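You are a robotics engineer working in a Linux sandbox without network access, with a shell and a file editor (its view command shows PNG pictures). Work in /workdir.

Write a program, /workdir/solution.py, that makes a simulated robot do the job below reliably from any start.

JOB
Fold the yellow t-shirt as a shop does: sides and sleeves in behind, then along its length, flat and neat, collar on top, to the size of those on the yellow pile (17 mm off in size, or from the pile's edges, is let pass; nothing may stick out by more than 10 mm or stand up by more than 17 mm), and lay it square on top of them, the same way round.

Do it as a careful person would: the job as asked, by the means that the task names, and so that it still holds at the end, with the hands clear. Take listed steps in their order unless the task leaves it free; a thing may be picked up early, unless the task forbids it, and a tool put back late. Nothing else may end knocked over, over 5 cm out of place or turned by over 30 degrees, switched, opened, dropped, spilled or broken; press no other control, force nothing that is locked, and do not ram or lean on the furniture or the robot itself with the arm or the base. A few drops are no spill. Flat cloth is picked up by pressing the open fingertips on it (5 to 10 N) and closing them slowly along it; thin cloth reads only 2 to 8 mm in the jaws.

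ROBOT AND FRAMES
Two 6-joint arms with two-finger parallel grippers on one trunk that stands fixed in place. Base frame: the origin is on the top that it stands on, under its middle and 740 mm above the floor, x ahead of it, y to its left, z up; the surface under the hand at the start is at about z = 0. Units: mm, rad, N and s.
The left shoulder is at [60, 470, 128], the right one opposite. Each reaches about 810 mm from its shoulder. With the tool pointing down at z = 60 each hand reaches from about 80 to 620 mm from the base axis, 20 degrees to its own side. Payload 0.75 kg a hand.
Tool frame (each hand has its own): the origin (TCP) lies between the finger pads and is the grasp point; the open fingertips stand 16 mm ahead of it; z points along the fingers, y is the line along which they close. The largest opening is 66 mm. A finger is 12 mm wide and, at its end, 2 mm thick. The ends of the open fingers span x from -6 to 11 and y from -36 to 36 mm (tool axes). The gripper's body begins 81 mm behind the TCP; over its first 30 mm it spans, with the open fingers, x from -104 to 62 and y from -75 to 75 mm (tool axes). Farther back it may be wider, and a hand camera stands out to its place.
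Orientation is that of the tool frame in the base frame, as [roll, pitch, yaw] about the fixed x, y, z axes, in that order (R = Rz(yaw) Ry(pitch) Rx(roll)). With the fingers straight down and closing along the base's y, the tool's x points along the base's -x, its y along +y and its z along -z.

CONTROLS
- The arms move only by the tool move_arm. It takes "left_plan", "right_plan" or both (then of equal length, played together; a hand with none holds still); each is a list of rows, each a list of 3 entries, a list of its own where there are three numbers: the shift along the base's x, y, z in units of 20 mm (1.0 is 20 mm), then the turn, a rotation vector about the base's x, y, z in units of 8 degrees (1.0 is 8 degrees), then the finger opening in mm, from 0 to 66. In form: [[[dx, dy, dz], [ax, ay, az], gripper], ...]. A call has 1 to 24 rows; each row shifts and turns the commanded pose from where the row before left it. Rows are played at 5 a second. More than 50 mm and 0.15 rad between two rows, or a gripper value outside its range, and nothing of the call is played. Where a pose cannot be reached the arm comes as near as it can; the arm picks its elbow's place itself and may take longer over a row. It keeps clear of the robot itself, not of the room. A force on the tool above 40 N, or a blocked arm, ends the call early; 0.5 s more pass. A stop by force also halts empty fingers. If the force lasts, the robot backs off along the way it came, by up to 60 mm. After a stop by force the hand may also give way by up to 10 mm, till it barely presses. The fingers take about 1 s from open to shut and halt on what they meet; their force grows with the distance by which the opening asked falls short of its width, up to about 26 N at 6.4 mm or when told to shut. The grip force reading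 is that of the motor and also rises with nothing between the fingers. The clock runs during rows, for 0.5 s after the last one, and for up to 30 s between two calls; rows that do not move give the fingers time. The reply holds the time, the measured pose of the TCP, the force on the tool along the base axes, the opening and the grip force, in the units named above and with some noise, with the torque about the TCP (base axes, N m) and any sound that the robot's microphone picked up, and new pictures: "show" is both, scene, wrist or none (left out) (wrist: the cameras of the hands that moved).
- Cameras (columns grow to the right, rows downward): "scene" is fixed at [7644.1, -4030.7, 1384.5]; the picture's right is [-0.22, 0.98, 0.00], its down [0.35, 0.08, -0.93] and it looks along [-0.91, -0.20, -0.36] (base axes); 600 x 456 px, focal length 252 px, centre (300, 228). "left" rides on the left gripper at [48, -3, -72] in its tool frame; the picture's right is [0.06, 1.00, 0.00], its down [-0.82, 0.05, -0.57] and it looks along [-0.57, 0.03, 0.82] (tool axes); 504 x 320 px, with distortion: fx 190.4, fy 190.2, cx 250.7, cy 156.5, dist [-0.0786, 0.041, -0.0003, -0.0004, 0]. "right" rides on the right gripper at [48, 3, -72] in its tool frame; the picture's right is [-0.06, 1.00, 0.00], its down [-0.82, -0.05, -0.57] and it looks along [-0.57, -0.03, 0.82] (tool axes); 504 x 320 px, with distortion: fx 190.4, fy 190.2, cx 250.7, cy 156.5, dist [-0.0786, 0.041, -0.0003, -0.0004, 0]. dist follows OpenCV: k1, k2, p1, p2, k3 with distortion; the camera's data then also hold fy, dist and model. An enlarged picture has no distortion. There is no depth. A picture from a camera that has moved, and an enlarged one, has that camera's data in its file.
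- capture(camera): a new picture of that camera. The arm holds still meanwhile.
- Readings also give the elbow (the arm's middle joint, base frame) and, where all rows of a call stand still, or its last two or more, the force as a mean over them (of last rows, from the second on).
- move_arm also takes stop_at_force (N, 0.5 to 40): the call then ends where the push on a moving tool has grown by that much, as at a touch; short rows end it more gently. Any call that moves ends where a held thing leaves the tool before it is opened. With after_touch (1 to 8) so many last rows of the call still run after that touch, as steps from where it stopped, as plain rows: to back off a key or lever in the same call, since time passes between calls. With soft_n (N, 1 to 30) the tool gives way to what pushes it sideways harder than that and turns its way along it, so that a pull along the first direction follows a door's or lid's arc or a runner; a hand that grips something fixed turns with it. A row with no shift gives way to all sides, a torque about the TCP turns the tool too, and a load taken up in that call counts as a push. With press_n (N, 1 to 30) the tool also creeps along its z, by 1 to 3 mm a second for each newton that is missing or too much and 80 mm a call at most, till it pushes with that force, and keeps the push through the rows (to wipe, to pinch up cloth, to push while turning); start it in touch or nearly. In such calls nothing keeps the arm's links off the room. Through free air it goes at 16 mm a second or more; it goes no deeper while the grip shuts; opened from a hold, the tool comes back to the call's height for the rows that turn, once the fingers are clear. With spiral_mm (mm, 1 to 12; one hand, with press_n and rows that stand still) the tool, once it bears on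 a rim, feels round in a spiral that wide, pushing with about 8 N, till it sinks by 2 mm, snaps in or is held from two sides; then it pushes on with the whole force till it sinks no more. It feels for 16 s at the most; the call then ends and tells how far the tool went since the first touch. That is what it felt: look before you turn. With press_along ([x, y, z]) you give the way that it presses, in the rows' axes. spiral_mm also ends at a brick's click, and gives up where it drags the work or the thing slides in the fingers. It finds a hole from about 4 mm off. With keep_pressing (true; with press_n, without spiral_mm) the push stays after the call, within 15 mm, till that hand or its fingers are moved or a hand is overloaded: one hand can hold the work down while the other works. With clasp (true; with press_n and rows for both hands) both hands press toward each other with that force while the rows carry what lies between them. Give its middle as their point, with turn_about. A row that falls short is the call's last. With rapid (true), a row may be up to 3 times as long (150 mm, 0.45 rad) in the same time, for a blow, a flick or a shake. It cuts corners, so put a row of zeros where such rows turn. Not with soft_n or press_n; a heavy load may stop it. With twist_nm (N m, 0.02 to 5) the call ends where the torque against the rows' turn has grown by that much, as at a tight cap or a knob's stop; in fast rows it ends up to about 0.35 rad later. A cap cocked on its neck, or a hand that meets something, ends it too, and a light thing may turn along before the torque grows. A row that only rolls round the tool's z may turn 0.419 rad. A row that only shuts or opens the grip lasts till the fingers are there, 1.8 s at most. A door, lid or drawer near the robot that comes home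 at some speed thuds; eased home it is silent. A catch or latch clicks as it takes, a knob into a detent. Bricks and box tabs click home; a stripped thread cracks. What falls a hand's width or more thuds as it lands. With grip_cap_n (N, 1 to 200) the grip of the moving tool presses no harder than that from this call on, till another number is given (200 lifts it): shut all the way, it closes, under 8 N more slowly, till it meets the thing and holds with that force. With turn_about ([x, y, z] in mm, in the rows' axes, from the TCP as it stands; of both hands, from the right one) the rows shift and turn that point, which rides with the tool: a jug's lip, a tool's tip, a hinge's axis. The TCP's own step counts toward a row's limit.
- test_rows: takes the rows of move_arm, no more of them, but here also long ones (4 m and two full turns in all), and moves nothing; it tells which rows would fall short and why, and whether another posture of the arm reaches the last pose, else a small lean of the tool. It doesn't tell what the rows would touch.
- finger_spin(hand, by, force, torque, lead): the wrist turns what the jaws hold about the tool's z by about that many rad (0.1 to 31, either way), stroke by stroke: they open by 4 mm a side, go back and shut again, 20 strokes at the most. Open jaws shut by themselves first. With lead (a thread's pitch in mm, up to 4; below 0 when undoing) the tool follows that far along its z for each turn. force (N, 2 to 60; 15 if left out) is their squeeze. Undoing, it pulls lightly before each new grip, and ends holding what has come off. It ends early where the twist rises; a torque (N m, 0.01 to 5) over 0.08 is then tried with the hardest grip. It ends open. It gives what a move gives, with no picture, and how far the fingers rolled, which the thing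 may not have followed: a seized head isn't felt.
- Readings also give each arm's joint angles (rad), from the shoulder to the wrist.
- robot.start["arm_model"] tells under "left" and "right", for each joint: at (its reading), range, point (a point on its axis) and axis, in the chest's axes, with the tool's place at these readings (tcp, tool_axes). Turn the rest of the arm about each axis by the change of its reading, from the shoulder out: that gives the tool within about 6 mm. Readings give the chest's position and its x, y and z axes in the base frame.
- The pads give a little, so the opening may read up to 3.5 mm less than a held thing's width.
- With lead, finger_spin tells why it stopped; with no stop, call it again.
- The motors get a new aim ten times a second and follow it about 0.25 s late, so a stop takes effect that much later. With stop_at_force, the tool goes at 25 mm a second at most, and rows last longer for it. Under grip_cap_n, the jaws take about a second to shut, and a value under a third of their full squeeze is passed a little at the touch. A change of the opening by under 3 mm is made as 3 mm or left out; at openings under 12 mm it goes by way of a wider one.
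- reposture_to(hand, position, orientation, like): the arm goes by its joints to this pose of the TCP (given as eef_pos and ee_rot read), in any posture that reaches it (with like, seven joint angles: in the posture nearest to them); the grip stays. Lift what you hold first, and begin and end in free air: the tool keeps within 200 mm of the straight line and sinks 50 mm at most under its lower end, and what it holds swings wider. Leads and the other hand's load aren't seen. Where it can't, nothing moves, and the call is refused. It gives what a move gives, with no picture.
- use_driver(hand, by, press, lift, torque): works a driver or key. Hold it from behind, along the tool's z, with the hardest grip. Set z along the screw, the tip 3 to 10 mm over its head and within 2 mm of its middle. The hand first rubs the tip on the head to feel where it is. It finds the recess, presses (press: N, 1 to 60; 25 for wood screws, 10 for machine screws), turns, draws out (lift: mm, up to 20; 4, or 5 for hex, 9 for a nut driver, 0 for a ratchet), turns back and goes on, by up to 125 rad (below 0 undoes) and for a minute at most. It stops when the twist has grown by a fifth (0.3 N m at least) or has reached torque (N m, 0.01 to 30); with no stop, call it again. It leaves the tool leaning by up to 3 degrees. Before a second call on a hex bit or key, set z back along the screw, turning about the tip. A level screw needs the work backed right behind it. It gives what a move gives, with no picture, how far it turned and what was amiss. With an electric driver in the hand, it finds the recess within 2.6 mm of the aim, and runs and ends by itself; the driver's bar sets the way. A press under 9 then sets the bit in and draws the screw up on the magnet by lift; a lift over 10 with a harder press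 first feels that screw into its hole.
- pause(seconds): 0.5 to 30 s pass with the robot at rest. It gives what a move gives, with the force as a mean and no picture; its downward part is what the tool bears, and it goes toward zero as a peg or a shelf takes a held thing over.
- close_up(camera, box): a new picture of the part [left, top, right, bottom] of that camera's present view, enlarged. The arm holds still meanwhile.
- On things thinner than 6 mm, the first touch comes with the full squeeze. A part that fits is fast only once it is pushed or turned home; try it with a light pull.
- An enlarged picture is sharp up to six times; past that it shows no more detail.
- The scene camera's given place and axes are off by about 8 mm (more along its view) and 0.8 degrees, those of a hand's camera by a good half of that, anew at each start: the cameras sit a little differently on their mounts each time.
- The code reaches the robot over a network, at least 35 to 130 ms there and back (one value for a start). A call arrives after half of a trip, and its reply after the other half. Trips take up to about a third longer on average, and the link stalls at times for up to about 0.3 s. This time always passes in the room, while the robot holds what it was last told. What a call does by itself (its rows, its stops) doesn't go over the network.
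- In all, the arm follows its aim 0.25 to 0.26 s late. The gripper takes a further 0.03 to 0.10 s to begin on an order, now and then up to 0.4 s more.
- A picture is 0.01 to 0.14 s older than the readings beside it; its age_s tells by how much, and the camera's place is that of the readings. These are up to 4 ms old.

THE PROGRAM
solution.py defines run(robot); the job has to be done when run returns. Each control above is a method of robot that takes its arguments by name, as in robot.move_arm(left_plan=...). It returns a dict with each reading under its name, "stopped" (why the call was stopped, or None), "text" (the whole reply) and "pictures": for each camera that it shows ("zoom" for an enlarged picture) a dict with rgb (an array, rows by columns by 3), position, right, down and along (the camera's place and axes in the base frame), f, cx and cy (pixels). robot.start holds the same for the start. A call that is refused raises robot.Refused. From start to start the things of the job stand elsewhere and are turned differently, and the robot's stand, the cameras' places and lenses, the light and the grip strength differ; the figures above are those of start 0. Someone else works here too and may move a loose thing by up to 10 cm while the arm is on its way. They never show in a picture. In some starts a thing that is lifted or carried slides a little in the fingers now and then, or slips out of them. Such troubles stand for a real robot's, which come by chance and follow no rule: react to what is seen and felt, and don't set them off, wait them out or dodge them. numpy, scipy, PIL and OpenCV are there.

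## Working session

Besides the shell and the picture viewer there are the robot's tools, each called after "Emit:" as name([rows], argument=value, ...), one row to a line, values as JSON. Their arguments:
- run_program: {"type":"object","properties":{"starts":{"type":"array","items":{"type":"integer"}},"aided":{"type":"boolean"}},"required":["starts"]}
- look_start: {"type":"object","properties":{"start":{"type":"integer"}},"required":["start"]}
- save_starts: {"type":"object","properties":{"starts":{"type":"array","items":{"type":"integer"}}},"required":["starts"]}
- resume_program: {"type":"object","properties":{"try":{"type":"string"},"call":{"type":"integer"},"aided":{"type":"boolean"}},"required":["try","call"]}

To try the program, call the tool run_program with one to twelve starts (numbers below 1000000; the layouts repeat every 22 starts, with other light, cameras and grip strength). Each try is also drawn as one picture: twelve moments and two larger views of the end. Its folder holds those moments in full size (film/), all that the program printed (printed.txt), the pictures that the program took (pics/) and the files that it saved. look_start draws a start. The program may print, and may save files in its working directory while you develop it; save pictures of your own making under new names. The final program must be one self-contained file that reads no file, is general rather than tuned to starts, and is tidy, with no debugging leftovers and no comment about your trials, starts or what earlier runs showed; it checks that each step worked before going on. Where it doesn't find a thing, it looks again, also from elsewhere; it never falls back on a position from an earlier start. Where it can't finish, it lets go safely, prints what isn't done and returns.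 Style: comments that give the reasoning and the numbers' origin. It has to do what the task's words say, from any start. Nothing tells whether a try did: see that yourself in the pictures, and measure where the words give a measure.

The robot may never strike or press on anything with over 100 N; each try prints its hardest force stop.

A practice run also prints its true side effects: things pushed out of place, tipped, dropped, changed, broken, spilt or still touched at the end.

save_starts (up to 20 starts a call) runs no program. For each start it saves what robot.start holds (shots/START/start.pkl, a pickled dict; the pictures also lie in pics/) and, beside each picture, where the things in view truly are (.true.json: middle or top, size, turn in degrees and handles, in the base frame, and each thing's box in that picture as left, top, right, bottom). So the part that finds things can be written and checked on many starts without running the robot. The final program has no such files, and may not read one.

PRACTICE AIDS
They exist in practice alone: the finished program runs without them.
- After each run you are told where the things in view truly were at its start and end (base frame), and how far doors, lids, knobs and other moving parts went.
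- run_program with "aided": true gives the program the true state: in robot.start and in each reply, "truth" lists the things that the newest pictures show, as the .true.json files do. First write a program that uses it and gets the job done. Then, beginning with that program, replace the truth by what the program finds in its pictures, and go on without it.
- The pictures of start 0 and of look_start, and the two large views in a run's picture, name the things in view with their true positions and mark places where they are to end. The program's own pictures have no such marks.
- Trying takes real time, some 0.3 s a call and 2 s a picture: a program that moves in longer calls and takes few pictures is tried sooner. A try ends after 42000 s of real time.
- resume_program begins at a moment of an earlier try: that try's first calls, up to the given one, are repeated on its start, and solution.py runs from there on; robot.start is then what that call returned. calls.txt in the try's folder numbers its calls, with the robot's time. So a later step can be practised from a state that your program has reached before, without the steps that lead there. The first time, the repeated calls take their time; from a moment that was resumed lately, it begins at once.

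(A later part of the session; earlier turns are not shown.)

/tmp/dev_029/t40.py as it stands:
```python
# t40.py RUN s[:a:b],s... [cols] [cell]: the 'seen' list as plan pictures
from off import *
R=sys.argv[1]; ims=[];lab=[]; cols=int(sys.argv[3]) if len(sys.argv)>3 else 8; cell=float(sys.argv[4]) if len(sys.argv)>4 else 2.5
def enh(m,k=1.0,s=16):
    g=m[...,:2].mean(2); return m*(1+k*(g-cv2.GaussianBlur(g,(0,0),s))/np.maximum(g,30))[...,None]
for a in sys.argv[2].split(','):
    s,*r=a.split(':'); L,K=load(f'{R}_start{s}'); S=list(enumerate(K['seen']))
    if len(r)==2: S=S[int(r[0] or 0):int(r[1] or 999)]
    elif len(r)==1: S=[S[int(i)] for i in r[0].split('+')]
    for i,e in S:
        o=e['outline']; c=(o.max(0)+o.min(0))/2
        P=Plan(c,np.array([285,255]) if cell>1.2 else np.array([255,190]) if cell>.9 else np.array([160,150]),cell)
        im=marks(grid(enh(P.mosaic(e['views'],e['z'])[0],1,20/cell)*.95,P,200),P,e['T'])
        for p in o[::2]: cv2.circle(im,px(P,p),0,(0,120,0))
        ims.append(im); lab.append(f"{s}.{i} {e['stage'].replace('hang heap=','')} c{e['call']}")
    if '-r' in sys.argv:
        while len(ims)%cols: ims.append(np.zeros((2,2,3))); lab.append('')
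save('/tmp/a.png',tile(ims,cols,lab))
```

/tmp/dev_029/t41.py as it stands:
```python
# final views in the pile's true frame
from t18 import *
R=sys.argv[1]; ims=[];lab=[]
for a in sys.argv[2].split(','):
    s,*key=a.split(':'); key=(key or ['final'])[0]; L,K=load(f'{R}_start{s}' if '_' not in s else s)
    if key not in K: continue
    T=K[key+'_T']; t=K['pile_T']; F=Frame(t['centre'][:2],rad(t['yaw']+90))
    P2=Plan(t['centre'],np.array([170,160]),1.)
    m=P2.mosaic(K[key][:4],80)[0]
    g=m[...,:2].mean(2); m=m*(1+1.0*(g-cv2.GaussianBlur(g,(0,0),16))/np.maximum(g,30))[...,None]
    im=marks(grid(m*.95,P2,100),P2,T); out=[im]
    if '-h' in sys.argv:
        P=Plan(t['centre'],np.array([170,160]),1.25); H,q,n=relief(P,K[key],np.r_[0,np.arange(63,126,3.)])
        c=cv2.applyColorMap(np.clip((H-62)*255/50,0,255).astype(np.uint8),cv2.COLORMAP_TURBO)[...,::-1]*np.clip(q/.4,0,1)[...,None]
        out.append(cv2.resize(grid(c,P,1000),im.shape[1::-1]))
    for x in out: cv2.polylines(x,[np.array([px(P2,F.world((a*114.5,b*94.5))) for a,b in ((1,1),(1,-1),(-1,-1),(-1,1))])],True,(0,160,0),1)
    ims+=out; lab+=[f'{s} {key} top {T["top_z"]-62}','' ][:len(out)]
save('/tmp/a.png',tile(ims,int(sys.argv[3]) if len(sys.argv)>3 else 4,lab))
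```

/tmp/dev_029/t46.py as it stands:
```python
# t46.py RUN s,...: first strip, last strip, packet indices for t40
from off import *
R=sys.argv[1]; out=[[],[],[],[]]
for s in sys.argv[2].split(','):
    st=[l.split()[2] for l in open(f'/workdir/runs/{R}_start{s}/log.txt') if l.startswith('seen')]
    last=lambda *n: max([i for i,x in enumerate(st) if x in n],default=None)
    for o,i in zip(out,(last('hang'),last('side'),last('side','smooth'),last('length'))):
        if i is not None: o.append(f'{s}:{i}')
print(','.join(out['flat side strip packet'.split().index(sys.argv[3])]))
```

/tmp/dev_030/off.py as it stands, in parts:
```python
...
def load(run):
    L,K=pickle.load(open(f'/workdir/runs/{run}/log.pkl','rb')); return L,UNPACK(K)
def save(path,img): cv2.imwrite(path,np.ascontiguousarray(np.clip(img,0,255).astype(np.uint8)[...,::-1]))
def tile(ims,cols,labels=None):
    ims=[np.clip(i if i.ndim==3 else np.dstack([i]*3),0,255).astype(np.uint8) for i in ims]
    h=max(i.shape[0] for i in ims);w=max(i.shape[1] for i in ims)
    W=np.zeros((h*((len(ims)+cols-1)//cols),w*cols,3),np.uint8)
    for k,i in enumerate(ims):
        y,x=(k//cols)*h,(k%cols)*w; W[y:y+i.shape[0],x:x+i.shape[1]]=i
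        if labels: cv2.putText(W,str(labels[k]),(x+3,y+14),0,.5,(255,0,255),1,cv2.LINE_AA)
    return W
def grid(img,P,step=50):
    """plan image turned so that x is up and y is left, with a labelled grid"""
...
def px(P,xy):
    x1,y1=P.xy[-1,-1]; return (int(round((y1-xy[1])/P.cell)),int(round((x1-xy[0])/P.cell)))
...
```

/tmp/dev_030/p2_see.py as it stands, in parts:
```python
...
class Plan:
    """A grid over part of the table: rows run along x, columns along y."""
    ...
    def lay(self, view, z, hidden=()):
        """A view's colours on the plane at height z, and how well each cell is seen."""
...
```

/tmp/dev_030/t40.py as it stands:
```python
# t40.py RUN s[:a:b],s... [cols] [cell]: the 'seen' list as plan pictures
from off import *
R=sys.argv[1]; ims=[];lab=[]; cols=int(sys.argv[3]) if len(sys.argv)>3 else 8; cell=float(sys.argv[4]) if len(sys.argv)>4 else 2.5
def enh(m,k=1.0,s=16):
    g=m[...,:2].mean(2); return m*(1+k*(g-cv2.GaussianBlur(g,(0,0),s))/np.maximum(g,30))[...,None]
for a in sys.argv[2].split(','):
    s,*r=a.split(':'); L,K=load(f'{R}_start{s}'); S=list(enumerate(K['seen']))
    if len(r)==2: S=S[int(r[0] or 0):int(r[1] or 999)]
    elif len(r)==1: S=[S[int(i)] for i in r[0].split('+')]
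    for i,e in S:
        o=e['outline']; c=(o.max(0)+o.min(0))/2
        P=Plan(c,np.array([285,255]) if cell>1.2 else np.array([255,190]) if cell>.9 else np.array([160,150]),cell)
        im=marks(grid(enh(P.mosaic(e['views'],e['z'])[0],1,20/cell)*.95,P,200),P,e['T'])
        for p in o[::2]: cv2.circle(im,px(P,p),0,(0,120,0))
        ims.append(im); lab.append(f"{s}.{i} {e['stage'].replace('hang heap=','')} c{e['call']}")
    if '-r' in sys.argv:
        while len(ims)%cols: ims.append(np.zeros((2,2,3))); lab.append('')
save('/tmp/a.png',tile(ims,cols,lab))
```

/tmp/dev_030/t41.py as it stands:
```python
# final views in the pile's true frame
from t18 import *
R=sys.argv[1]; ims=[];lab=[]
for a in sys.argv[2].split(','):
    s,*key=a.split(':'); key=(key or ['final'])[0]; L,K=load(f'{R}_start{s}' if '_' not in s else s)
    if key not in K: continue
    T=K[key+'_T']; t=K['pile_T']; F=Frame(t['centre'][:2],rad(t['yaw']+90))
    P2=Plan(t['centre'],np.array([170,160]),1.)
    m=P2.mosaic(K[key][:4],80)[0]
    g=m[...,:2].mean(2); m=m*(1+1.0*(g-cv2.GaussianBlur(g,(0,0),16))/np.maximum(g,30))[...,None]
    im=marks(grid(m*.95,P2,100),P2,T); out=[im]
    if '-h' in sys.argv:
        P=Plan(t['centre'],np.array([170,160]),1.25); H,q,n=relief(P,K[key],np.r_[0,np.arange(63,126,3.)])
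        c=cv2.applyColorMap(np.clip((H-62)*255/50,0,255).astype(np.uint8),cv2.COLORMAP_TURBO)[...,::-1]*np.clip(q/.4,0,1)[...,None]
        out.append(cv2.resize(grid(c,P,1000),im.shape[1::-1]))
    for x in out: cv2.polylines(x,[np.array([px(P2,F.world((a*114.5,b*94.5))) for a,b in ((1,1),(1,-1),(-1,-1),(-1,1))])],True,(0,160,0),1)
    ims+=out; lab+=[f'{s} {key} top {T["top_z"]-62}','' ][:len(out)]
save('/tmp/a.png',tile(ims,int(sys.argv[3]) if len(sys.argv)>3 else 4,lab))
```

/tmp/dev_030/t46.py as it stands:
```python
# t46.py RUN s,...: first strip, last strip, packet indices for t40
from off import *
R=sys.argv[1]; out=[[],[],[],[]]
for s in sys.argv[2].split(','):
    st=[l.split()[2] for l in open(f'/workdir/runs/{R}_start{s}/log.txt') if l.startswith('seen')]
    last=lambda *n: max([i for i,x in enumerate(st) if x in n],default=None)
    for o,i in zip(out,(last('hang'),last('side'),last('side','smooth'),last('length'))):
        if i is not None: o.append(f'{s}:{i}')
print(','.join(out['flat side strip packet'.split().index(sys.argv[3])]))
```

Emit:
run_program(starts=[264,265,266,267,282,269,270,271,272,273,274,277], aided=true)

```text
start 264: the program ran to its end; ended at 336 s after 410 calls; force stops 0; side effects: none; picture: runs/031_start264/film.png
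truly, at the start (base frame, mm): yellow t-shirt middle [137.0, 153.0, 24.0], its own corners (two of the hem, then the upper outer ends) [[125.0, 181.0, 1.0], [117.0, 157.0, 1.0], [169.0, 108.0, 1.0], [55.0, 154.0, 7.0]], the middle of its top edge [197.0, 163.0, 10.0], 23% lying open; tape roll middle [491.0, -406.0, 24.0], turned -88.0 degrees; forme leaflet middle [521.0, -697.0, 133.0], turned 2.0 degrees; folded yellow t-shirt middle [167.0, -211.0, 52.0], turned -59.0 degrees; card box middle [720.0, -378.0, 18.0], turned 100.0 degrees; folded yellow t-shirt middle [166.0, -216.0, 31.0], turned -58.0 degrees; folded yellow t-shirt middle [174.0, -218.0, 10.0], turned -60.0 degrees
truly, at the end (base frame, mm): yellow t-shirt middle [146.0, -214.0, 76.0], its own corners (two of the hem, then the upper outer ends) [[194.0, -145.0, 71.0], [225.0, -198.0, 69.0], [237.0, -236.0, 88.0], [163.0, -175.0, 71.0]], the middle of its top edge [236.0, -139.0, 66.0], 28% lying open; folded yellow t-shirt middle [167.0, -211.0, 52.0], turned -59.0 degrees; folded yellow t-shirt middle [166.0, -216.0, 31.0], turned -58.0 degrees; folded yellow t-shirt middle [174.0, -218.0, 10.0], turned -60.0 degrees

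start 265: the program ran to its end; ended at 306 s after 379 calls; force stops 0; side effects: none; picture: runs/031_start265/film.png
truly, at the start (base frame, mm): yellow t-shirt middle [175.0, 46.0, 24.0], its own corners (two of the hem, then the upper outer ends) [[181.0, 76.0, 1.0], [161.0, 61.0, 1.0], [177.0, -8.0, 1.0], [108.0, 93.0, 7.0]], the middle of its top edge [231.0, 22.0, 10.0], 23% lying open; tape roll middle [490.0, -533.0, 24.0], turned -94.0 degrees; folded yellow t-shirt middle [197.0, -209.0, 52.0], turned -109.0 degrees; folded yellow t-shirt middle [194.0, -212.0, 31.0], turned -108.0 degrees; folded yellow t-shirt middle [198.0, -218.0, 10.0], turned -111.0 degrees; card box middle [721.0, -528.0, 18.0], turned 94.0 degrees; forme leaflet middle [491.0, -825.0, 133.0], turned -4.0 degrees
truly, at the end (base frame, mm): yellow t-shirt middle [188.0, -194.0, 76.0], its own corners (two of the hem, then the upper outer ends) [[277.0, -172.0, 72.0], [252.0, -246.0, 76.0], [223.0, -277.0, 91.0], [200.0, -190.0, 67.0]], the middle of its top edge [308.0, -219.0, 65.0], 29% lying open; folded yellow t-shirt middle [197.0, -208.0, 52.0], turned -109.0 degrees; folded yellow t-shirt middle [194.0, -212.0, 31.0], turned -108.0 degrees; folded yellow t-shirt middle [198.0, -218.0, 10.0], turned -111.0 degrees

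start 266: the program ran to its end; ended at 443 s after 542 calls; force stops 0; side effects: none; picture: runs/031_start266/film.png
truly, at the start (base frame, mm): yellow t-shirt middle [111.0, 208.0, 24.0], its own corners (two of the hem, then the upper outer ends) [[93.0, 232.0, 1.0], [91.0, 207.0, 1.0], [152.0, 172.0, 1.0], [31.0, 190.0, 7.0]], the middle of its top edge [167.0, 232.0, 10.0], 23% lying open; tape roll middle [543.0, -297.0, 24.0], turned -76.0 degrees; forme leaflet middle [634.0, -574.0, 133.0], turned 14.0 degrees; folded yellow t-shirt middle [255.0, -171.0, 52.0], turned -82.0 degrees; folded yellow t-shirt middle [255.0, -176.0, 31.0], turned -81.0 degrees; folded yellow t-shirt middle [262.0, -182.0, 10.0], turned -84.0 degrees; wood type e block middle [489.0, -815.0, 12.0], turned 14.0 degrees; flower ornament middle [425.0, -831.0, 12.0], turned 14.0 degrees; wood type f block middle [361.0, -848.0, 12.0], turned 14.0 degrees
truly, at the end (base frame, mm): yellow t-shirt middle [263.0, 155.0, 13.0], its own corners (two of the hem, then the upper outer ends) [[233.0, 280.0, 13.0], [183.0, 139.0, 15.0], [199.0, 114.0, 9.0], [232.0, 195.0, 16.0]], the middle of its top edge [152.0, 175.0, 2.0], 27% lying open; folded yellow t-shirt middle [255.0, -171.0, 52.0], turned -82.0 degrees; folded yellow t-shirt middle [255.0, -176.0, 31.0], turned -81.0 degrees; folded yellow t-shirt middle [262.0, -182.0, 10.0], turned -84.0 degrees
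Not done: the folded shirt could not be picked up

start 267: the program ran to its end; ended at 363 s after 452 calls; force stops 0; side effects: none; picture: runs/031_start267/film.png
truly, at the start (base frame, mm): tape roll middle [561.0, -355.0, 24.0], turned -83.0 degrees; forme leaflet middle [617.0, -641.0, 133.0], turned 7.0 degrees; folded yellow t-shirt middle [178.0, -177.0, 10.0], turned -100.0 degrees; wood type e block middle [443.0, -862.0, 12.0], turned 7.0 degrees; flower ornament middle [378.0, -871.0, 12.0], turned 7.0 degrees
truly, at the end (base frame, mm): yellow t-shirt middle [144.0, -154.0, 76.0], its own corners (two of the hem, then the upper outer ends) [[222.0, -70.0, 63.0], [167.0, -234.0, 75.0], [164.0, -189.0, 69.0], [187.0, -180.0, 63.0]], the middle of its top edge [275.0, -168.0, 66.0], 32% lying open; folded yellow t-shirt middle [175.0, -168.0, 52.0], turned -98.0 degrees; folded yellow t-shirt middle [173.0, -173.0, 31.0], turned -97.0 degrees; folded yellow t-shirt middle [178.0, -177.0, 10.0], turned -100.0 degrees

start 282: the program ran to its end; ended at 425 s after 480 calls; force stops 0; side effects: none; picture: runs/031_start282/film.png
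truly, at the start (base frame, mm): yellow t-shirt middle [174.0, 44.0, 24.0], its own corners (two of the hem, then the upper outer ends) [[161.0, 72.0, 1.0], [154.0, 48.0, 1.0], [207.0, 1.0, 1.0], [92.0, 43.0, 7.0]], the middle of its top edge [234.0, 57.0, 10.0], 23% lying open; tape roll middle [502.0, -528.0, 24.0], turned -90.0 degrees; folded yellow t-shirt middle [251.0, -228.0, 52.0], turned -61.0 degrees; folded yellow t-shirt middle [249.0, -233.0, 31.0], turned -60.0 degrees; folded yellow t-shirt middle [257.0, -235.0, 10.0], turned -63.0 degrees; card box middle [732.0, -507.0, 18.0], turned 98.0 degrees; forme leaflet middle [523.0, -819.0, 133.0], turned 0.0 degrees
truly, at the end (base frame, mm): yellow t-shirt middle [232.0, -233.0, 77.0], its own corners (two of the hem, then the upper outer ends) [[259.0, -169.0, 78.0], [320.0, -253.0, 70.0], [269.0, -187.0, 81.0], [281.0, -245.0, 77.0]], the middle of its top edge [344.0, -164.0, 64.0], 31% lying open; folded yellow t-shirt middle [251.0, -228.0, 52.0], turned -61.0 degrees; folded yellow t-shirt middle [249.0, -233.0, 31.0], turned -60.0 degrees; folded yellow t-shirt middle [257.0, -235.0, 10.0], turned -63.0 degrees

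start 269: the program ran to its end; ended at 385 s after 474 calls; force stops 0; side effects: none; picture: runs/031_start269/film.png
truly, at the start (base frame, mm): yellow t-shirt middle [175.0, 26.0, 24.0], its own corners (two of the hem, then the upper outer ends) [[165.0, 55.0, 1.0], [155.0, 32.0, 1.0], [201.0, -22.0, 1.0], [93.0, 37.0, 7.0]], the middle of its top edge [235.0, 29.0, 10.0], 23% lying open; folded yellow t-shirt middle [197.0, -212.0, 52.0], turned -124.0 degrees; folded yellow t-shirt middle [194.0, -207.0, 31.0], turned -123.0 degrees; folded yellow t-shirt middle [196.0, -216.0, 10.0], turned -126.0 degrees
truly, at the end (base frame, mm): yellow t-shirt middle [195.0, -199.0, 77.0], its own corners (two of the hem, then the upper outer ends) [[291.0, -163.0, 66.0], [218.0, -285.0, 70.0], [208.0, -219.0, 80.0], [257.0, -195.0, 65.0]], the middle of its top edge [300.0, -272.0, 61.0], 29% lying open; folded yellow t-shirt middle [197.0, -212.0, 52.0], turned -124.0 degrees; folded yellow t-shirt middle [194.0, -207.0, 31.0], turned -123.0 degrees; folded yellow t-shirt middle [196.0, -216.0, 10.0], turned -126.0 degrees

start 270: the program ran to its end; ended at 350 s after 438 calls; force stops 0; side effects: none; picture: runs/031_start270/film.png
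truly, at the start (base frame, mm): yellow t-shirt middle [170.0, 146.0, 24.0], its own corners (two of the hem, then the upper outer ends) [[171.0, 177.0, 1.0], [154.0, 159.0, 1.0], [179.0, 92.0, 1.0], [97.0, 184.0, 7.0]], the middle of its top edge [228.0, 130.0, 10.0], 23% lying open; tape roll middle [328.0, -565.0, 24.0], turned -104.0 degrees; card box middle [556.0, -602.0, 18.0], turned 84.0 degrees; forme leaflet middle [277.0, -853.0, 133.0], turned -14.0 degrees
truly, at the end (base frame, mm): yellow t-shirt middle [189.0, -163.0, 76.0], its own corners (two of the hem, then the upper outer ends) [[243.0, -142.0, 69.0], [242.0, -234.0, 71.0], [213.0, -250.0, 73.0], [282.0, -155.0, 63.0]], the middle of its top edge [319.0, -194.0, 63.0], 29% lying open; folded yellow t-shirt middle [203.0, -176.0, 52.0], turned -103.0 degrees; folded yellow t-shirt middle [205.0, -175.0, 31.0], turned -102.0 degrees; folded yellow t-shirt middle [206.0, -183.0, 10.0], turned -105.0 degrees

start 271: the program ran to its end; ended at 350 s after 476 calls; force stops 0; side effects: none; picture: runs/031_start271/film.png
truly, at the start (base frame, mm): tape roll middle [468.0, -520.0, 24.0], turned -97.0 degrees; card box middle [699.0, -528.0, 18.0], turned 91.0 degrees; forme leaflet middle [452.0, -811.0, 133.0], turned -7.0 degrees; folded yellow t-shirt middle [230.0, -160.0, 10.0], turned -101.0 degrees
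truly, at the end (base frame, mm): yellow t-shirt middle [214.0, -139.0, 75.0], its own corners (two of the hem, then the upper outer ends) [[283.0, -77.0, 76.0], [266.0, -197.0, 73.0], [282.0, -135.0, 73.0], [269.0, -171.0, 66.0]], the middle of its top edge [343.0, -158.0, 64.0], 32% lying open; folded yellow t-shirt middle [226.0, -151.0, 52.0], turned -99.0 degrees; folded yellow t-shirt middle [225.0, -152.0, 31.0], turned -98.0 degrees; folded yellow t-shirt middle [230.0, -160.0, 10.0], turned -101.0 degrees

start 272: the program ran to its end; ended at 342 s after 412 calls; force stops 0; side effects: none; picture: runs/031_start272/film.png
truly, at the start (base frame, mm): tape roll middle [467.0, -464.0, 24.0], turned -94.0 degrees; forme leaflet middle [465.0, -756.0, 133.0], turned -4.0 degrees; folded yellow t-shirt middle [239.0, -199.0, 52.0], turned -126.0 degrees; card box middle [698.0, -461.0, 18.0], turned 94.0 degrees; folded yellow t-shirt middle [236.0, -194.0, 31.0], turned -125.0 degrees; folded yellow t-shirt middle [237.0, -202.0, 10.0], turned -128.0 degrees
truly, at the end (base frame, mm): yellow t-shirt middle [224.0, -182.0, 77.0], its own corners (two of the hem, then the upper outer ends) [[304.0, -184.0, 71.0], [229.0, -249.0, 73.0], [270.0, -266.0, 75.0], [273.0, -195.0, 70.0]], the middle of its top edge [339.0, -247.0, 64.0], 30% lying open; folded yellow t-shirt middle [239.0, -199.0, 52.0], turned -126.0 degrees; folded yellow t-shirt middle [236.0, -194.0, 31.0], turned -125.0 degrees; folded yellow t-shirt middle [237.0, -202.0, 10.0], turned -128.0 degrees

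start 273: the program ran to its end; ended at 314 s after 358 calls; force stops 0; side effects: none; picture: runs/031_start273/film.png
truly, at the start (base frame, mm): yellow t-shirt middle [161.0, 97.0, 24.0], its own corners (two of the hem, then the upper outer ends) [[140.0, 119.0, 1.0], [141.0, 93.0, 1.0], [206.0, 66.0, 1.0], [83.0, 70.0, 7.0]], the middle of its top edge [214.0, 127.0, 10.0], 23% lying open; tape roll middle [545.0, -455.0, 24.0], turned -84.0 degrees; forme leaflet middle [595.0, -743.0, 133.0], turned 6.0 degrees; card box middle [772.0, -411.0, 18.0], turned 104.0 degrees
truly, at the end (base frame, mm): yellow t-shirt middle [112.0, -217.0, 77.0], its own corners (two of the hem, then the upper outer ends) [[196.0, -178.0, 70.0], [178.0, -274.0, 74.0], [160.0, -209.0, 86.0], [167.0, -187.0, 72.0]], the middle of its top edge [230.0, -221.0, 64.0], 28% lying open; folded yellow t-shirt middle [125.0, -231.0, 52.0], turned -97.0 degrees; folded yellow t-shirt middle [124.0, -237.0, 31.0], turned -95.0 degrees; folded yellow t-shirt middle [129.0, -242.0, 10.0], turned -98.0 degrees

start 274: the program ran to its end; ended at 160 s after 197 calls; force stops 0; side effects: none; picture: runs/031_start274/film.png
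truly, at the start (base frame, mm): tape roll middle [567.0, -378.0, 24.0], turned -77.0 degrees; forme leaflet middle [654.0, -656.0, 133.0], turned 13.0 degrees; card box middle [555.0, 658.0, 18.0], turned 98.0 degrees
truly, at the end (base frame, mm): yellow t-shirt middle [246.0, -255.0, 73.0], its own corners (two of the hem, then the upper outer ends) [[123.0, -284.0, 83.0], [187.0, -306.0, 115.0], [177.0, -190.0, 74.0], [351.0, -295.0, 1.0]], the middle of its top edge [251.0, -131.0, 66.0], 27% lying open; folded yellow t-shirt middle [201.0, -210.0, 52.0], turned -96.0 degrees; folded yellow t-shirt middle [198.0, -212.0, 31.0], turned -95.0 degrees; folded yellow t-shirt middle [203.0, -216.0, 10.0], turned -97.0 degrees
Not done: the shirt is not to be found

start 277: the program ran to its end; ended at 406 s after 479 calls; force stops 0; side effects: none; picture: runs/031_start277/film.png
truly, at the start (base frame, mm): yellow t-shirt middle [195.0, 89.0, 24.0], its own corners (two of the hem, then the upper outer ends) [[177.0, 113.0, 1.0], [174.0, 88.0, 1.0], [235.0, 52.0, 1.0], [114.0, 73.0, 7.0]], the middle of its top edge [251.0, 112.0, 10.0], 24% lying open; tape roll middle [531.0, -497.0, 24.0], turned -90.0 degrees; folded yellow t-shirt middle [229.0, -265.0, 52.0], turned -118.0 degrees; folded yellow t-shirt middle [225.0, -260.0, 31.0], turned -117.0 degrees; folded yellow t-shirt middle [228.0, -268.0, 10.0], turned -120.0 degrees; forme leaflet middle [552.0, -788.0, 133.0], turned 0.0 degrees; card box middle [761.0, -476.0, 18.0], turned 98.0 degrees
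truly, at the end (base frame, mm): yellow t-shirt middle [264.0, 131.0, 13.0], its own corners (two of the hem, then the upper outer ends) [[177.0, 189.0, 21.0], [167.0, 89.0, 18.0], [219.0, 78.0, 10.0], [259.0, 163.0, 18.0]], the middle of its top edge [148.0, 143.0, 2.0], 27% lying open; folded yellow t-shirt middle [229.0, -265.0, 52.0], turned -118.0 degrees; folded yellow t-shirt middle [225.0, -260.0, 31.0], turned -117.0 degrees; folded yellow t-shirt middle [228.0, -268.0, 10.0], turned -120.0 degrees
Not done: the folded shirt could not be picked up
```

```bash
cd /workdir; for s in 264 265 266 267 282 269 270 271 272 273 277; do echo "== $s $(grep variant runs/031_start$s/log.txt | cut -d'{' -f2)"; sed -n '/===== length/,$p' runs/031_start$s/log.txt | grep -E "^(=====|packet|pinched|lifted|final|  edge|held at)" | sed -E "s/pinched \{'(.)[a-z]*': \(\[.*\], (.*), .*/p\1=\2/; s/  edge (.)[a-z]* (\S*) .*/e\1=\2/; s/===== (\w*).*/\n\1/; s/held at end (\[[^]]*\]).*/end\1/; s/^final/\nfinal/; s/ own.*neck/ neck/" | tr '\n' ' ' | sed 's/  /\n/g; s/\.0//g' | tr '\n' ' ' | sed 's/ stack/\nstack/g; s/ final/\nfinal/; s/ length/\nlength/g' | cut -c1-220; echo; done
```

```text
== 264 'hbite': 22, 'arc': (105, 160, 60), 'bite': 30, 'high': 45, 'far': 35}

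length el=-2 pl=4.9 er=3 pr=5.3 lifted [4.9, 2.3]
length el=1 pl=4.9 er=-3 pr=4.9 lifted [4.9, 2.7] end[4.9, 2.7]
stack packet [128.23 179.1 ] -0.26 220 [192. 190. 187. 184. 181. 180. 183. 183. 183. 179.] el=0 pl=7.2 er=-2 pr=8 lifted [6.8, 7.6]
final top 97 local [[81, 114], [-114, 94], [-109, -82], [88, -80]] neck [943 26.56] 

== 265 'hbite': 30, 'arc': (105, 160, 60), 'bite': 30, 'high': 85, 'far': 30}

length el=-2 pl=3.5 er=-6 pr=7 lifted [3.5, 3.8] end[3.5, 3.8]
stack packet [146.71 174.42] -0.22 225 [182. 185. 188. 186. 184. 183. 181. 183. 185. 184.] el=0 pl=6.7 er=-3 pr=8.3 lifted [6.4, 7.7]
final top 101 local [[-104, 97], [-100, -81], [105, -82], [110, 100]] neck [114.37 25.72] 

== 266 'hbite': 22, 'arc': (85, 110, 50), 'bite': 30, 'high': 85, 'far': 10}

length el=-1 pl=2.8 er=-11 pr=1.7
length el=10 pl=3.9 er=-7 pr=4.5 lifted [3.6, 2.5]
length el=2 pl=3.4 er=-4 pr=4.8 lifted [3.4, 2.8] end[3.4, 2.8]
stack packet [118.59 206.62] -0.35 230 [185. 212. 207. 200. 188. 178. 177. 178. 177. 175.] el=-1 pl=7.6 er=19 pr=5
stack packet [117.6 203.9] -0.33 231 [183. 208. 208. 205. 192. 176. 173. 171. 168. 165.] el=0 pl=7.3 er=25 pr=5.9 lifted [6.7, 2]
stack packet [114.24 193.97] -0.26 227 [190. 214. 214. 205. 190. 175. 172. 171. 165. 159.] el=2 pl=6.7 er=24 pr=2 

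== 267 'hbite': 30, 'arc': (85, 110, 50), 'bite': 30, 'high': 45, 'far': 35}

length el=-4 pl=3 er=-1 pr=4.9 lifted [2.7, 2.7] end[2.7, 2.7]
stack packet [142.69 192.53] -0.32 236 [183. 196. 202. 198. 196. 195. 196. 195. 196. 198. 176.] el=12 pl=8.7 er=-1 pr=8.4 lifted [7.6, 8.4]
final top 97 local [[-135, 90], [-130, -87], [82, -82], [97, 101]] neck [97.68 15.18] 

== 282 'hbite': 22, 'arc': (105, 160, 60), 'bite': 30, 'high': 85, 'far': 30}

length el=0 pl=2.8 er=-3 pr=2.1
length el=2 pl=3.5 er=-6 pr=2.8 lifted [3.4, 2.8] end[3.4, 2.8]
stack packet [133.68 192.41] -0.34 227 [185. 188. 193. 193. 194. 193. 194. 196. 198. 199.] el=4 pl=8.1 er=-3 pr=8.8 lifted [7.9, 7.8]
final top 101 local [[107, 89], [-113, 91], [-115, -85], [95, -103]] neck [113.63  5.61] 

== 269 'hbite': 30, 'arc': (105, 160, 60), 'bite': 30, 'high': 85, 'far': 10}

length el=7 pl=6 er=0 pr=5.4 lifted [3.6, 2.4]
length el=1 pl=6.2 er=0 pr=6.8 lifted [3.2, 5.8] end[3.2, 6]
stack packet [150.1 220.52] -0.36 229 [180. 180. 190. 192. 194. 192. 189. 185. 178. 176.] el=5 pl=7.4 er=-2 pr=7 lifted [6.2, 6.8]
final top 104 local [[-111, 81], [-113, -66], [111, -87], [108, 97]] neck [119.39  6.36] 

== 270 'hbite': 22, 'arc': (85, 110, 50), 'bite': 36, 'high': 45, 'far': 35}

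length el=-3 pl=2.6 er=0 pr=4.8 lifted [2.6, 4.5]
length el=-1 pl=3.2 er=4 pr=4.2 lifted [2.9, 4.2] end[2.9, 4.2]
stack packet [150.19 217.48] -0.42 232 [184. 183. 185. 186. 192. 186. 184. 180. 182. 180.] el=1 pl=8 er=-6 pr=6.7 lifted [7, 6.4]
final top 103 local [[112, 94], [-108, 79], [-109, -79], [112, -77]] neck [120.12  2.59] 

== 271 'hbite': 30, 'arc': (85, 110, 50), 'bite': 36, 'high': 85, 'far': 30}

length el=-1 pl=6.2 er=-1 pr=5.7 lifted [3.5, 3] end[3.5, 3]
stack packet [152.4 225.8] -0.3 229 [175. 187. 193. 193. 191. 189. 187. 187. 190. 193.] el=1 pl=7.6 er=-2 pr=7.8 lifted [7, 7.3]
final top 103 local [[-112, 96], [-118, -79], [100, -98], [95, 100]] neck [115.86  9.26] 

== 272 'hbite': 22, 'arc': (105, 160, 60), 'bite': 36, 'high': 85, 'far': 10}

length el=0 pl=2.9 er=2 pr=4.1 lifted [2.9, 3.5] end[2.9, 3.8]
stack packet [150.64 218.82] -0.21 232 [180. 180. 181. 181. 181. 180. 181. 183. 184. 186.] el=-1 pl=7 er=6 pr=5.2
stack packet [149.76 214.76] -0.14 233 [186. 184. 185. 181. 179. 178. 178. 175. 169. 167.] el=-2 pl=7.5 er=3 pr=7.5 lifted [7.2, 6.7]
final top 106 local [[-123, 87], [-119, -82], [107, -70], [91, 109]] neck [109.28 20.16] 

== 273 'hbite': 30, 'arc': (105, 160, 60), 'bite': 36, 'high': 45, 'far': 35}

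length el=1 pl=6.8 er=-6 pr=7 lifted [3.9, 6] end[3.9, 4.2]
stack packet [1308 118.19] -0.15 221 [182. 186. 186. 184. 182. 182. 182. 182. 182. 181.] el=0 pl=7.5 er=12 pr=6.8 lifted [7, 6.2]
final top 102 local [[-106, 95], [-96, -83], [99, -76], [103, 104]] neck [108.5  19.25] 

== 277 'hbite': 30, 'arc': (85, 110, 50), 'bite': 36, 'high': 85, 'far': 10}

length el=-2 pl=5.9 er=-4 pr=6.3 lifted [5.2, 4.3] end[5.3, 4.3]
stack packet [147.37 158.51] -0.25 219 [188. 191. 190. 186. 184. 183. 180. 177. 174. 166.] el=1 pl=7.1 er=18 pr=4.2
stack packet [146.89 156.66] -0.2 221 [191. 197. 195. 190. 185. 182. 177. 170. 165. 159.] el=1 pl=6.4 er=13 pr=4.8
stack packet [145.69 150.67] -0.14 224 [188. 195. 195. 191. 185. 182. 179. 174. 168. 162.] el=1 pl=6.4 er=20 pr=6.4 lifted [6.2, 4.8] 
```

```bash
cd /workdir/dev; S=264,265,266,267,282,269,270,271,272,273,277; python3 t40.py 031 $(python3 t46.py 031 $S packet) 4 .89; cp /tmp/a.png /tmp/b.png; python3 t41.py 031 $S 5
```

```text
(no output)
```

View /tmp/b.png

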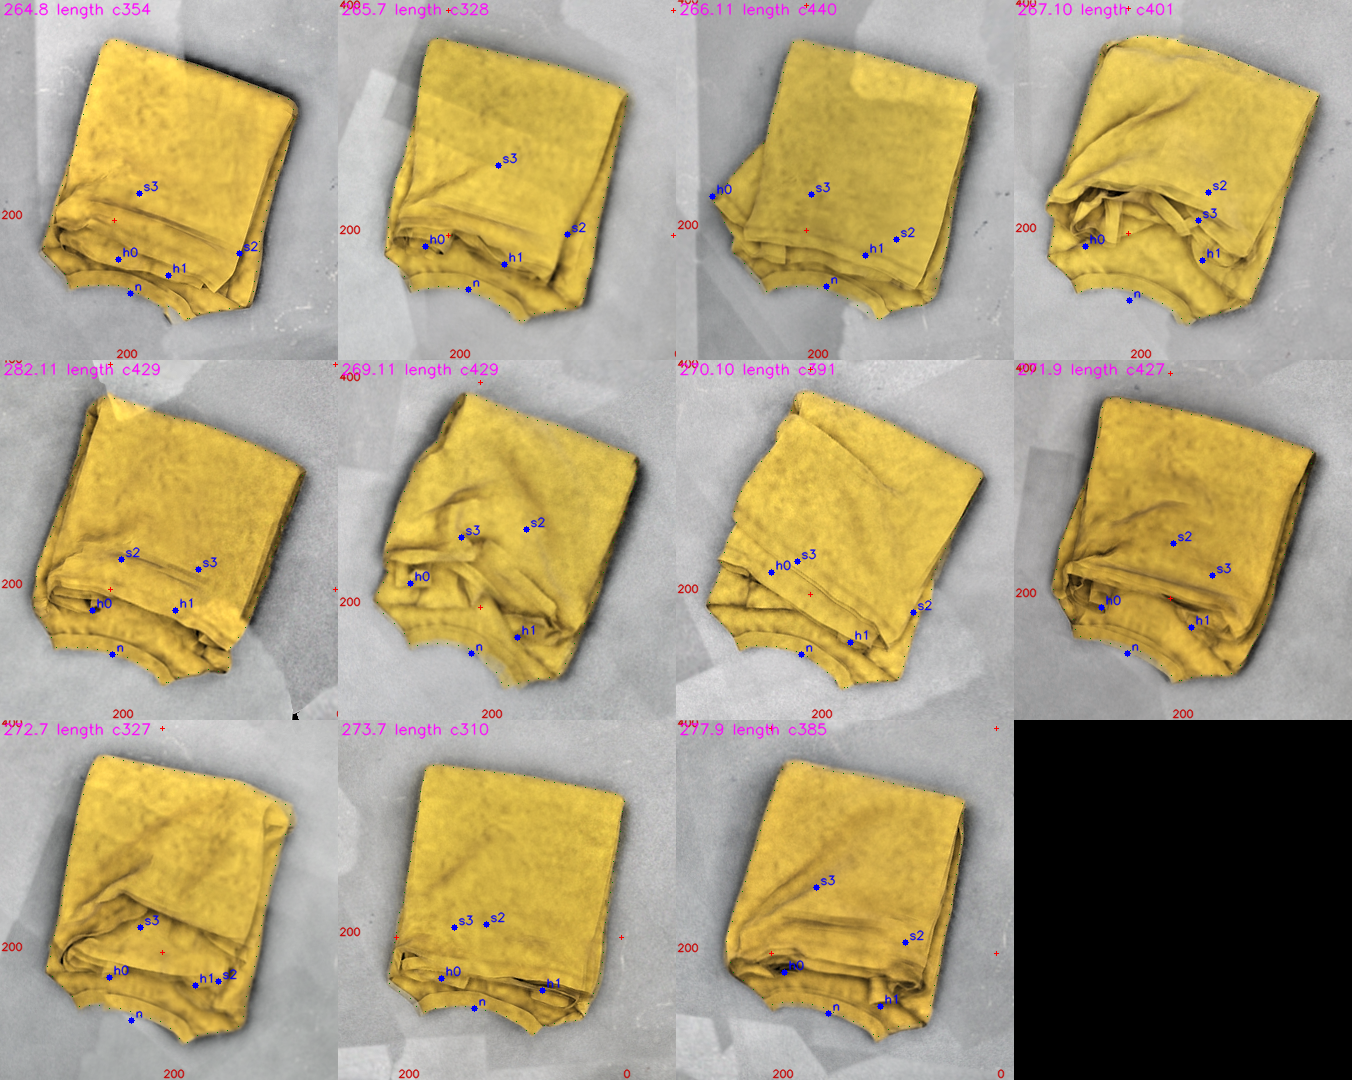

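View /tmp/a.png

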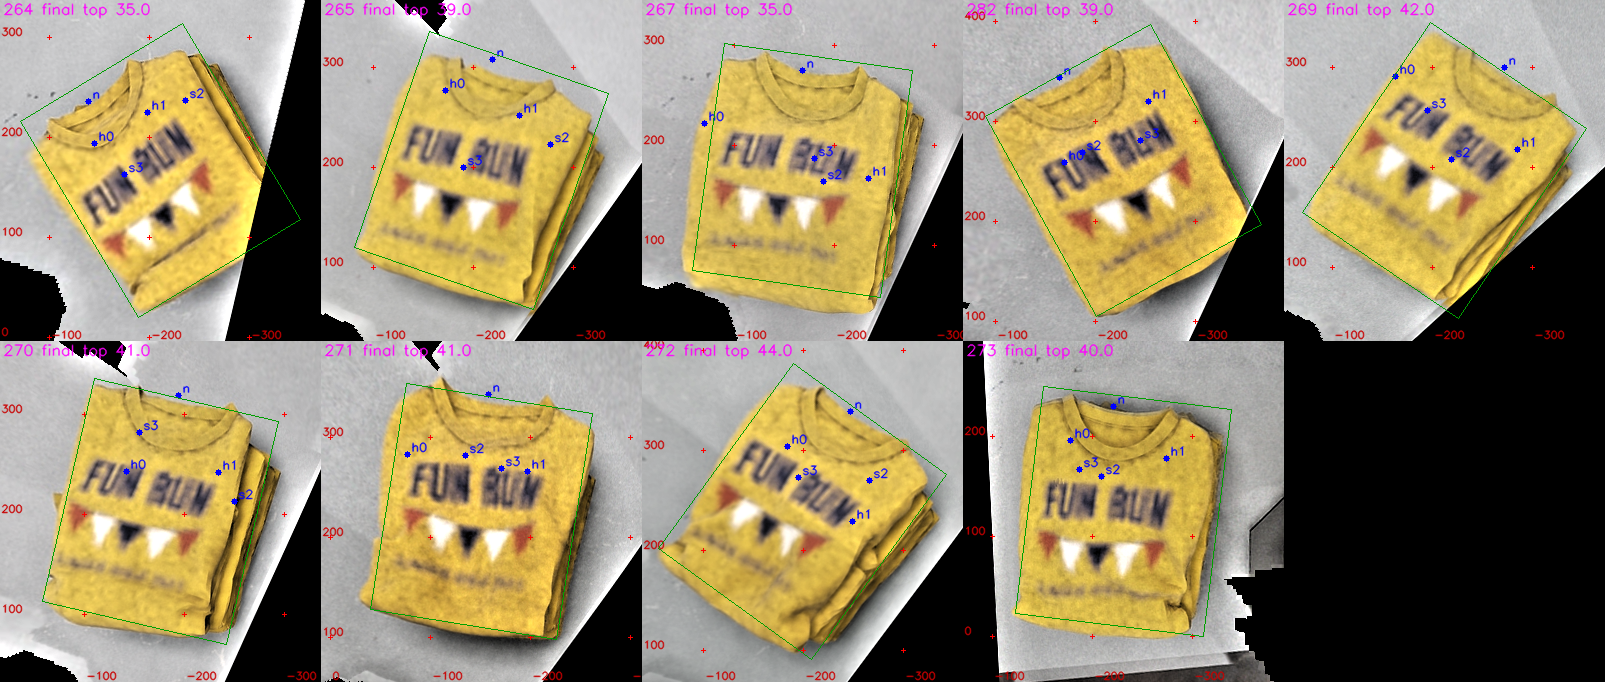

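```bash
cd /workdir/dev; cat p6_spread.py; grep -v "^#" ../runs/031_start274/log.txt | cut -c1-200 | sed -n '8,70p'
```

```text
# ---------------------------------------------------------------------------
# Spreading the shirt: it is hung from two points and drawn onto the table,
# by turns towards the robot and away from it, till it lies flat.
# ---------------------------------------------------------------------------
FLAT_AREA = 140000.     # of the shirt without a wrinkle, in square millimetres


def far_ends(shirt, frame):
    """The two points of a heap that lie farthest apart, but away from the print, which marks the shirt's middle."""
    rim = shirt.plan.xy[np.abs(shirt.depth - 21) < shirt.plan.cell / 2][::2]
    ink = shirt.printed()
    shy = np.maximum(0, 85 - np.linalg.norm(rim - np.median(ink, axis=0), axis=1)) if len(ink) > 60 else np.zeros(len(rim))
    worth = np.linalg.norm(rim[:, None] - rim, axis=2) - shy[:, None] - shy
    pair = rim[list(np.unravel_index(worth.argmax(), worth.shape))]
    # The hand on the pile's side reaches round the pole, so it gets the point that lies farther out.
    outer = np.argmax(frame.local(pair) @ (1, -0.8))
    return {hand: pair[outer if sign < 0 else 1 - outer] for hand, sign in sides_of(frame).items()}


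def corners(shirt, frame, end):
    """For each hand, a point just inside the shirt's corner on its side, at the far (1) or the near (-1) end."""
    points = shirt.plan.xy[shirt.depth > 17]
    return {hand: points[np.argmax(frame.local(points) @ (end, 0.8 * sign))] for hand, sign in sides_of(frame).items()}


def flaws(shirt, yoke, miss):
    """How badly the shirt's upper part and its hem are spread; 1 is about what the folding can put up with.

    A sleeve may be tucked in a good deal: it comes out when the side is turned.
    """
    room = reaches(shirt, yoke)
    sleeves, hem = room[:, STATIONS < 170].max(1), room[:, -5:-2].mean(1)
    NOTE("flaw", (FLAT_AREA - shirt.area) / 15000, miss / 1.7, sleeves, hem, len(shirt.printed()))  # DEV
    return (max(miss / 1.7, (205 - sleeves.min()) / 55, len(shirt.printed()) / 200),
            max((FLAT_AREA - shirt.area) / 15000, (WIDTH + 5 - hem.sum()) / 15, np.ptp(hem) / 65))


def squaring(frame, points):
    """The turn that brings the line between the two hands' points square across the frame."""
    return wrap(heading(sides_of(frame)["left"] * frame.axes[1]) - heading(points["left"] - points["right"]))


def two_landings(arms, points, z, across, slack, frame):
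    """Spots at which both hands can pinch at once, to hang the cloth over the frame, and the strain of each."""
    spots, costs, beside, leans = {}, {}, None, inward_leans(points)
    for hand in farther_first(points):
        goal = frame.world((LENGTH / 2, 150 * sides_of(frame)[hand]))
        twist = squaring(frame, points) - wrap(bearing(hand, goal) - bearing(hand, points[hand]))
        spots[hand], costs[hand] = landing(arms, hand, points[hand], z, across, slack, leans[hand], 0, beside, twist)
        beside = posture(hand, spots[hand]) if costs[hand] < HOPELESS else None
    NOTE("two", spots, costs)  # DEV
    return spots, costs


def fetch(arms, point, goal):
    """Has the hand that reaches a point of the cloth draw it a hand's length towards a goal."""
    way = unit(goal - point) * min(130, np.linalg.norm(goal - point))
    options = {h: landing(arms, h, point, 2, heading(way), rad(90)) for h in HANDS}
    hand = min(HANDS, key=lambda h: options[h][1])
    spot, cost = options[hand]
    if cost > HOPELESS:
        return False
    STAGE("fetch")  # DEV
    stand_back(arms, other(hand))
    stand_off(arms, {hand: spot})
    pinch(arms, {hand: spot}, 30, height=56, force=6)
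    move = Move(arms, [hand]).to({hand: shifted(spot, z=25)})
    move.to({hand: aloft(arms, hand, point + way, 14, spot[3])[0]}).play()
    let_go(arms, [hand], 36)
    return True


class Line:
    """Both hands, with the cloth held between them."""

    def __init__(self, arms):
        self.arms, self.held = arms, dict(arms.spot)
        line = (self.held["left"] - self.held["right"])[:2]
        self.middle, self.span, self.side = self.held["right"][:2] + line / 2, np.linalg.norm(line), heading(line)

    def spots(self, centre, z, span, turn):
        """The spots that have the line's middle there and the line turned by that much, and their strain."""
        half = span / 2 * towards(self.side + turn)
        return both_aloft(self.arms, {"left": centre + half, "right": centre - half}, z,
                          {h: self.held[h][3] + turn for h in HANDS})

    def stretch(self):
        """Parts the hands step by step till the cloth holds them back.  Returns the span at which it is just taut."""
        arms = self.arms
        across = unit((arms.spot["left"] - arms.spot["right"])[:2])

        def spans():
            return np.array([(arms.spot["left"] - arms.spot["right"])[:2], (arms.tip("left") - arms.tip("right"))[:2]]) @ across

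        # The two arms give 2 mm for each newton and the grip slips at about 10 N, hence the short steps.
        slack = []
        while spans()[0] < 440 and all(strain(arms, h, arms.spot[h], 0) < 5 for h in HANDS):
            Move(arms, HANDS).to({h: shifted(arms.spot[h], sign * 6.5 * across) for h, sign in zip(HANDS, (1, -1))}).play()
            slack.append(spans() @ (1, -1))
            if slack[-1] > min(slack) + 6 or not holding(arms, HANDS):
                break
        NOTE("stretch", np.array(slack), spans())  # DEV
        return spans()[1] - 4


def hang_and_lay(table, frame, end, length, span=None, drag=0.):
    """Lifts what both hands hold till it hangs free, and draws it onto the frame's far (1) or near (-1) end.

    If the span that makes it taut is not known, that is felt for, and the cloth is shaken out.
    Dragging it some way over the table rolls out corners that have landed tucked under.
    """
    arms, line, way = table.arms, Line(table.arms), end * frame.axes[0]
    turn = squaring(frame, line.held)
    top, rest = max(length + 35, 370), frame.world((LENGTH - 27 if end > 0 else 45, 0))
    centre = rest - way * (0.65 * length + 25)
    lift = Move(arms, HANDS).to({h: make_spot(s, 45, s[3], s[4:]) for h, s in line.held.items()})
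    if not (lift.play() and holding(arms, HANDS)):
        Move(arms, HANDS).to({h: make_spot(s, 14, s[3], s[4:]) for h, s in line.held.items()}).play()
        return False
    move = Move(arms, HANDS).to(line.spots((line.middle + centre) / 2, 0.55 * top, span or line.span + 15, 0.7 * turn)[0], 42)
    move.to(line.spots(centre, top, span or line.span + 30, turn)[0], 42)
    if span is None:
        move.play(learn=1)
        span, move = line.stretch(), Move(arms, HANDS)
        for shift in (50, -50, 50):
            move.to(line.spots(centre + way * shift, top, span - 10, turn)[0], 105 if top < 400 else 55)

    def trouble(place):
        spots, cost = line.spots(place, 12, span, turn)
        return cost + sum(max(0., 45 - table.pile.beyond(spot)) for spot in spots.values())

    rest = easiest([(np.hypot(*shift) / 15, rest + np.array(shift) @ frame.axes)
                    for shift in itertools.product(-end * np.arange(0, 91, 30), (-50, -25, 0, 25, 50))], trouble)[0]
    NOTE("rest", frame.local(rest), span)  # DEV
    # What is dragged comes down nearer to the middle between the arms, where both reach it well.
    touch = rest - way * (length + drag) - (0, 0.55 * drag * np.sign(frame.origin[1]))
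    for place, z, step in ((touch - 10 * way, top, 42), (touch - 10 * way, top, 42), (touch, length - 15, 42),
                           (rest - 45 * way, 45, 42), (rest, 12, 30)):
        move.to(line.spots(place, z, span, turn)[0], step, rows=2)
    if not move.play():
        Move(arms, HANDS).to(line.spots(rest, 20, span, turn)[0]).play()
    return True


def spread(table):
    """Gets the shirt to lie flat and face down, with its collar towards the robot.  Returns it and its yoke's frame."""
    arms, frame = table.arms, table.work_place()
    shirt, end, shoulders = table.find_shirt(table.heap, 10), 1, None
    for attempt in range(12):
        heap = shirt.area < 0.42 * FLAT_AREA
        end = -1 if heap else end
        points = far_ends(shirt, frame) if heap else shoulders if end < 0 and shoulders else corners(shirt, frame, end)
        across = heading(points["left"] - points["right"]) if heap else frame.angle
        spots, costs = two_landings(arms, points, 3 if heap else 0, across, rad(90 if heap else 45), frame)
        hard = max(HANDS, key=costs.get)
        if costs[hard] > HOPELESS:
            goal = frame.world((LENGTH / 3, 70 * sides_of(frame)[hard]))
            if not (fetch(arms, points[hard], goal) or fetch(arms, shirt.centre, goal)):
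                raise Trouble("the shirt is out of reach")
            shirt = table.find_shirt(Frame((shirt.centre * 2 + goal) / 3, 0).area((-170, 170), (-170, 170)), 8)
            shoulders = None
            continue
        STAGE(f"hang heap={heap} end={end}")  # DEV
        stand_off(arms, spots)
        pinch(arms, spots, 30 if heap else 28, height=56 if heap else 35, force=6)
        span = np.linalg.norm(points["left"] - points["right"])
        taut = points is shoulders or (end > 0 and abs(span - (WIDTH - 30)) < 35)
        # A shirt that shows its print is turned over by laying the held edge at the other end.
        end = -end if not heap and len(shirt.printed()) > 1800 else end
        laid = hang_and_lay(table, frame, end, 300 if heap else 400 if end > 0 else 380, span + 5 if taut else None, 75 * heap)
        let_go(arms, HANDS, 38, dict.fromkeys(HANDS, 8 * end * frame.axes[0]))
        FAKE(table, frame, "flat")  # DEV
        if heap:
            table.find_pile()     # it may have been moved meanwhile
            frame = table.work_place()
        shirt = table.find_shirt(frame.shirt_spots(), 5)
        yoke, miss = shirt.fit_yoke()
        upper, hem = flaws(shirt, yoke, miss)
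        square = miss < 2.2 and abs(wrap(yoke.angle - frame.angle)) < rad(22)
        if square and max(upper, hem) < 0.95 + 0.05 * attempt:
            return shirt, yoke
        shoulders = {h: yoke.world((60, 125 * sign)) for h, sign in sides_of(yoke).items()} if square else None
        # It is the end that hangs down that comes right.
        if laid:
            end = 1 if end < 0 or (hem < 1 and attempt % 3 == 1) else -1
    raise Trouble("the shirt would not spread out flat")
pile [ 198.55 -210.07] -5.7 [220.96 179.29] score 1.34 miss 1.6 62.099999999999994
true pile {'name': 'folded yellow t-shirt', 'centre': [201.0, -210.0, 52.0], 'size': [189.0, 229.0, 21.0], 'yaw': -96.0, 'tilt': 0, 'foot_top_z': [42.0, 62.0]}
layout 10 variant {'hbite': 22, 'arc': (85, 110, 50), 'bite': 36, 'high': 85, 'far': 30}
work place (np.float64(13.5), array([130., 190.]), -18)
seen 0 start area 29315 centre [114.18 123.24] open 0.23 top 68.0 [[115.0, 150.0, 1.0], [104.0, 128.0, 1.0], [150.0, 73.0, 1.0], [42.0, 133.0, 7.0]] [184.0, 124.0, 10.0]
two {'right': array([200.  ,  65.5 ,   3.  ,   0.85,   0.  ,   0.  ]), 'left': array([ 53.  , 194.5 ,   3.  ,   0.85,  -0.23,  -0.26])} {'right': np.float64(1.0448420935467038), 'left': np.float64(2.4
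===== hang heap=True end=-1 call 74
pinched {'right': ([196.4, 65.7, 6.6], 3.6, 1.0), 'left': ([53.0, 195.5, 4.1], 4.8, 1.0)}
stretch [-1.4  -1.54 -0.79 -0.99 -0.67 -1.74 -1.57  1.23  1.58  5.17] [359.7  354.53]
rest [45. -0.] 350.53300979221245
pile [ 201.15 -210.45] -5.5 [219.64 178.01] score 1.31 miss 1.8 62.099999999999994
work place (np.float64(13.4), array([130., 190.]), -18)
seen 1 hang heap=True end=-1 area 89518 centre [279.4  135.48] open 0.62 top 44.0 [[410.0, 239.0, 2.0], [404.0, 7.0, 2.0], [183.0, -27.0, 10.0], [229.0, 300.0, 1.0]] [224.0, 79.0, 16.0]
flaw 3.3654333333333333 2.2011774 [163.89 129.1 ] [0. 0.] 13
two {'right': array([399.84,  22.58,   0.  ,   1.27,   0.05,   0.17]), 'left': array([417.84, 246.08,   0.  ,  -1.88,  -0.05,  -0.17])} {'right': np.float64(0.049115265084121756), 'left': np.float64(1
===== hang heap=False end=1 call 122
pinched {'right': ([397.5, 23.3, 3.5], 3.9, 3.1), 'left': ([417.6, 243.7, 6.0], 4.2, 0.4)}
stretch [5.03 6.56 3.32 0.  ] [314.87 314.87]
rest [403.   0.] 310.86516404219594
TROUBLE the shirt is not to be found
```

```bash
cd /workdir/dev; cat > t47.py <<'EOF'
# t47.py RUN s:c0:c1,... : the close looks before pinches, as plan views round the grip
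from off import *
R=sys.argv[1]; ims=[];lab=[]
for a in sys.argv[2].split(','):
    s,*r=a.split(':'); L,K=load(f'{R}_start{s}')
    S=K['spy'][int(r[0]):int(r[1] or 999)] if r else K['spy']
    for c,v,spot,inw,bite,h in S:
        P=Plan(spot[:2],np.array([75,95]),.8); m,w=P.lay(v,h); m=m*(.4+.6*(w>0))[...,None]
        g=m[...,:2].mean(2); m=m*(1+(g-cv2.GaussianBlur(g,(0,0),12))/np.maximum(g,30))[...,None]
        im=grid(m,P,1000); cv2.line(im,px(P,spot[:2]),px(P,spot[:2]-bite*inw),(255,0,0),1); cv2.circle(im,px(P,spot[:2]),3,(255,0,0),1)
        ims.append(im); lab.append(f'{s} c{c} {v.hand[0]}')
save('/tmp/a.png',tile(ims,int(sys.argv[3]),lab))
EOF
python3 t47.py 031 266:-6:,277:-6:,273:-2:,272:-4:,264:-2:,267:-2:,282:-2: 6
```

```text
(no output)
```

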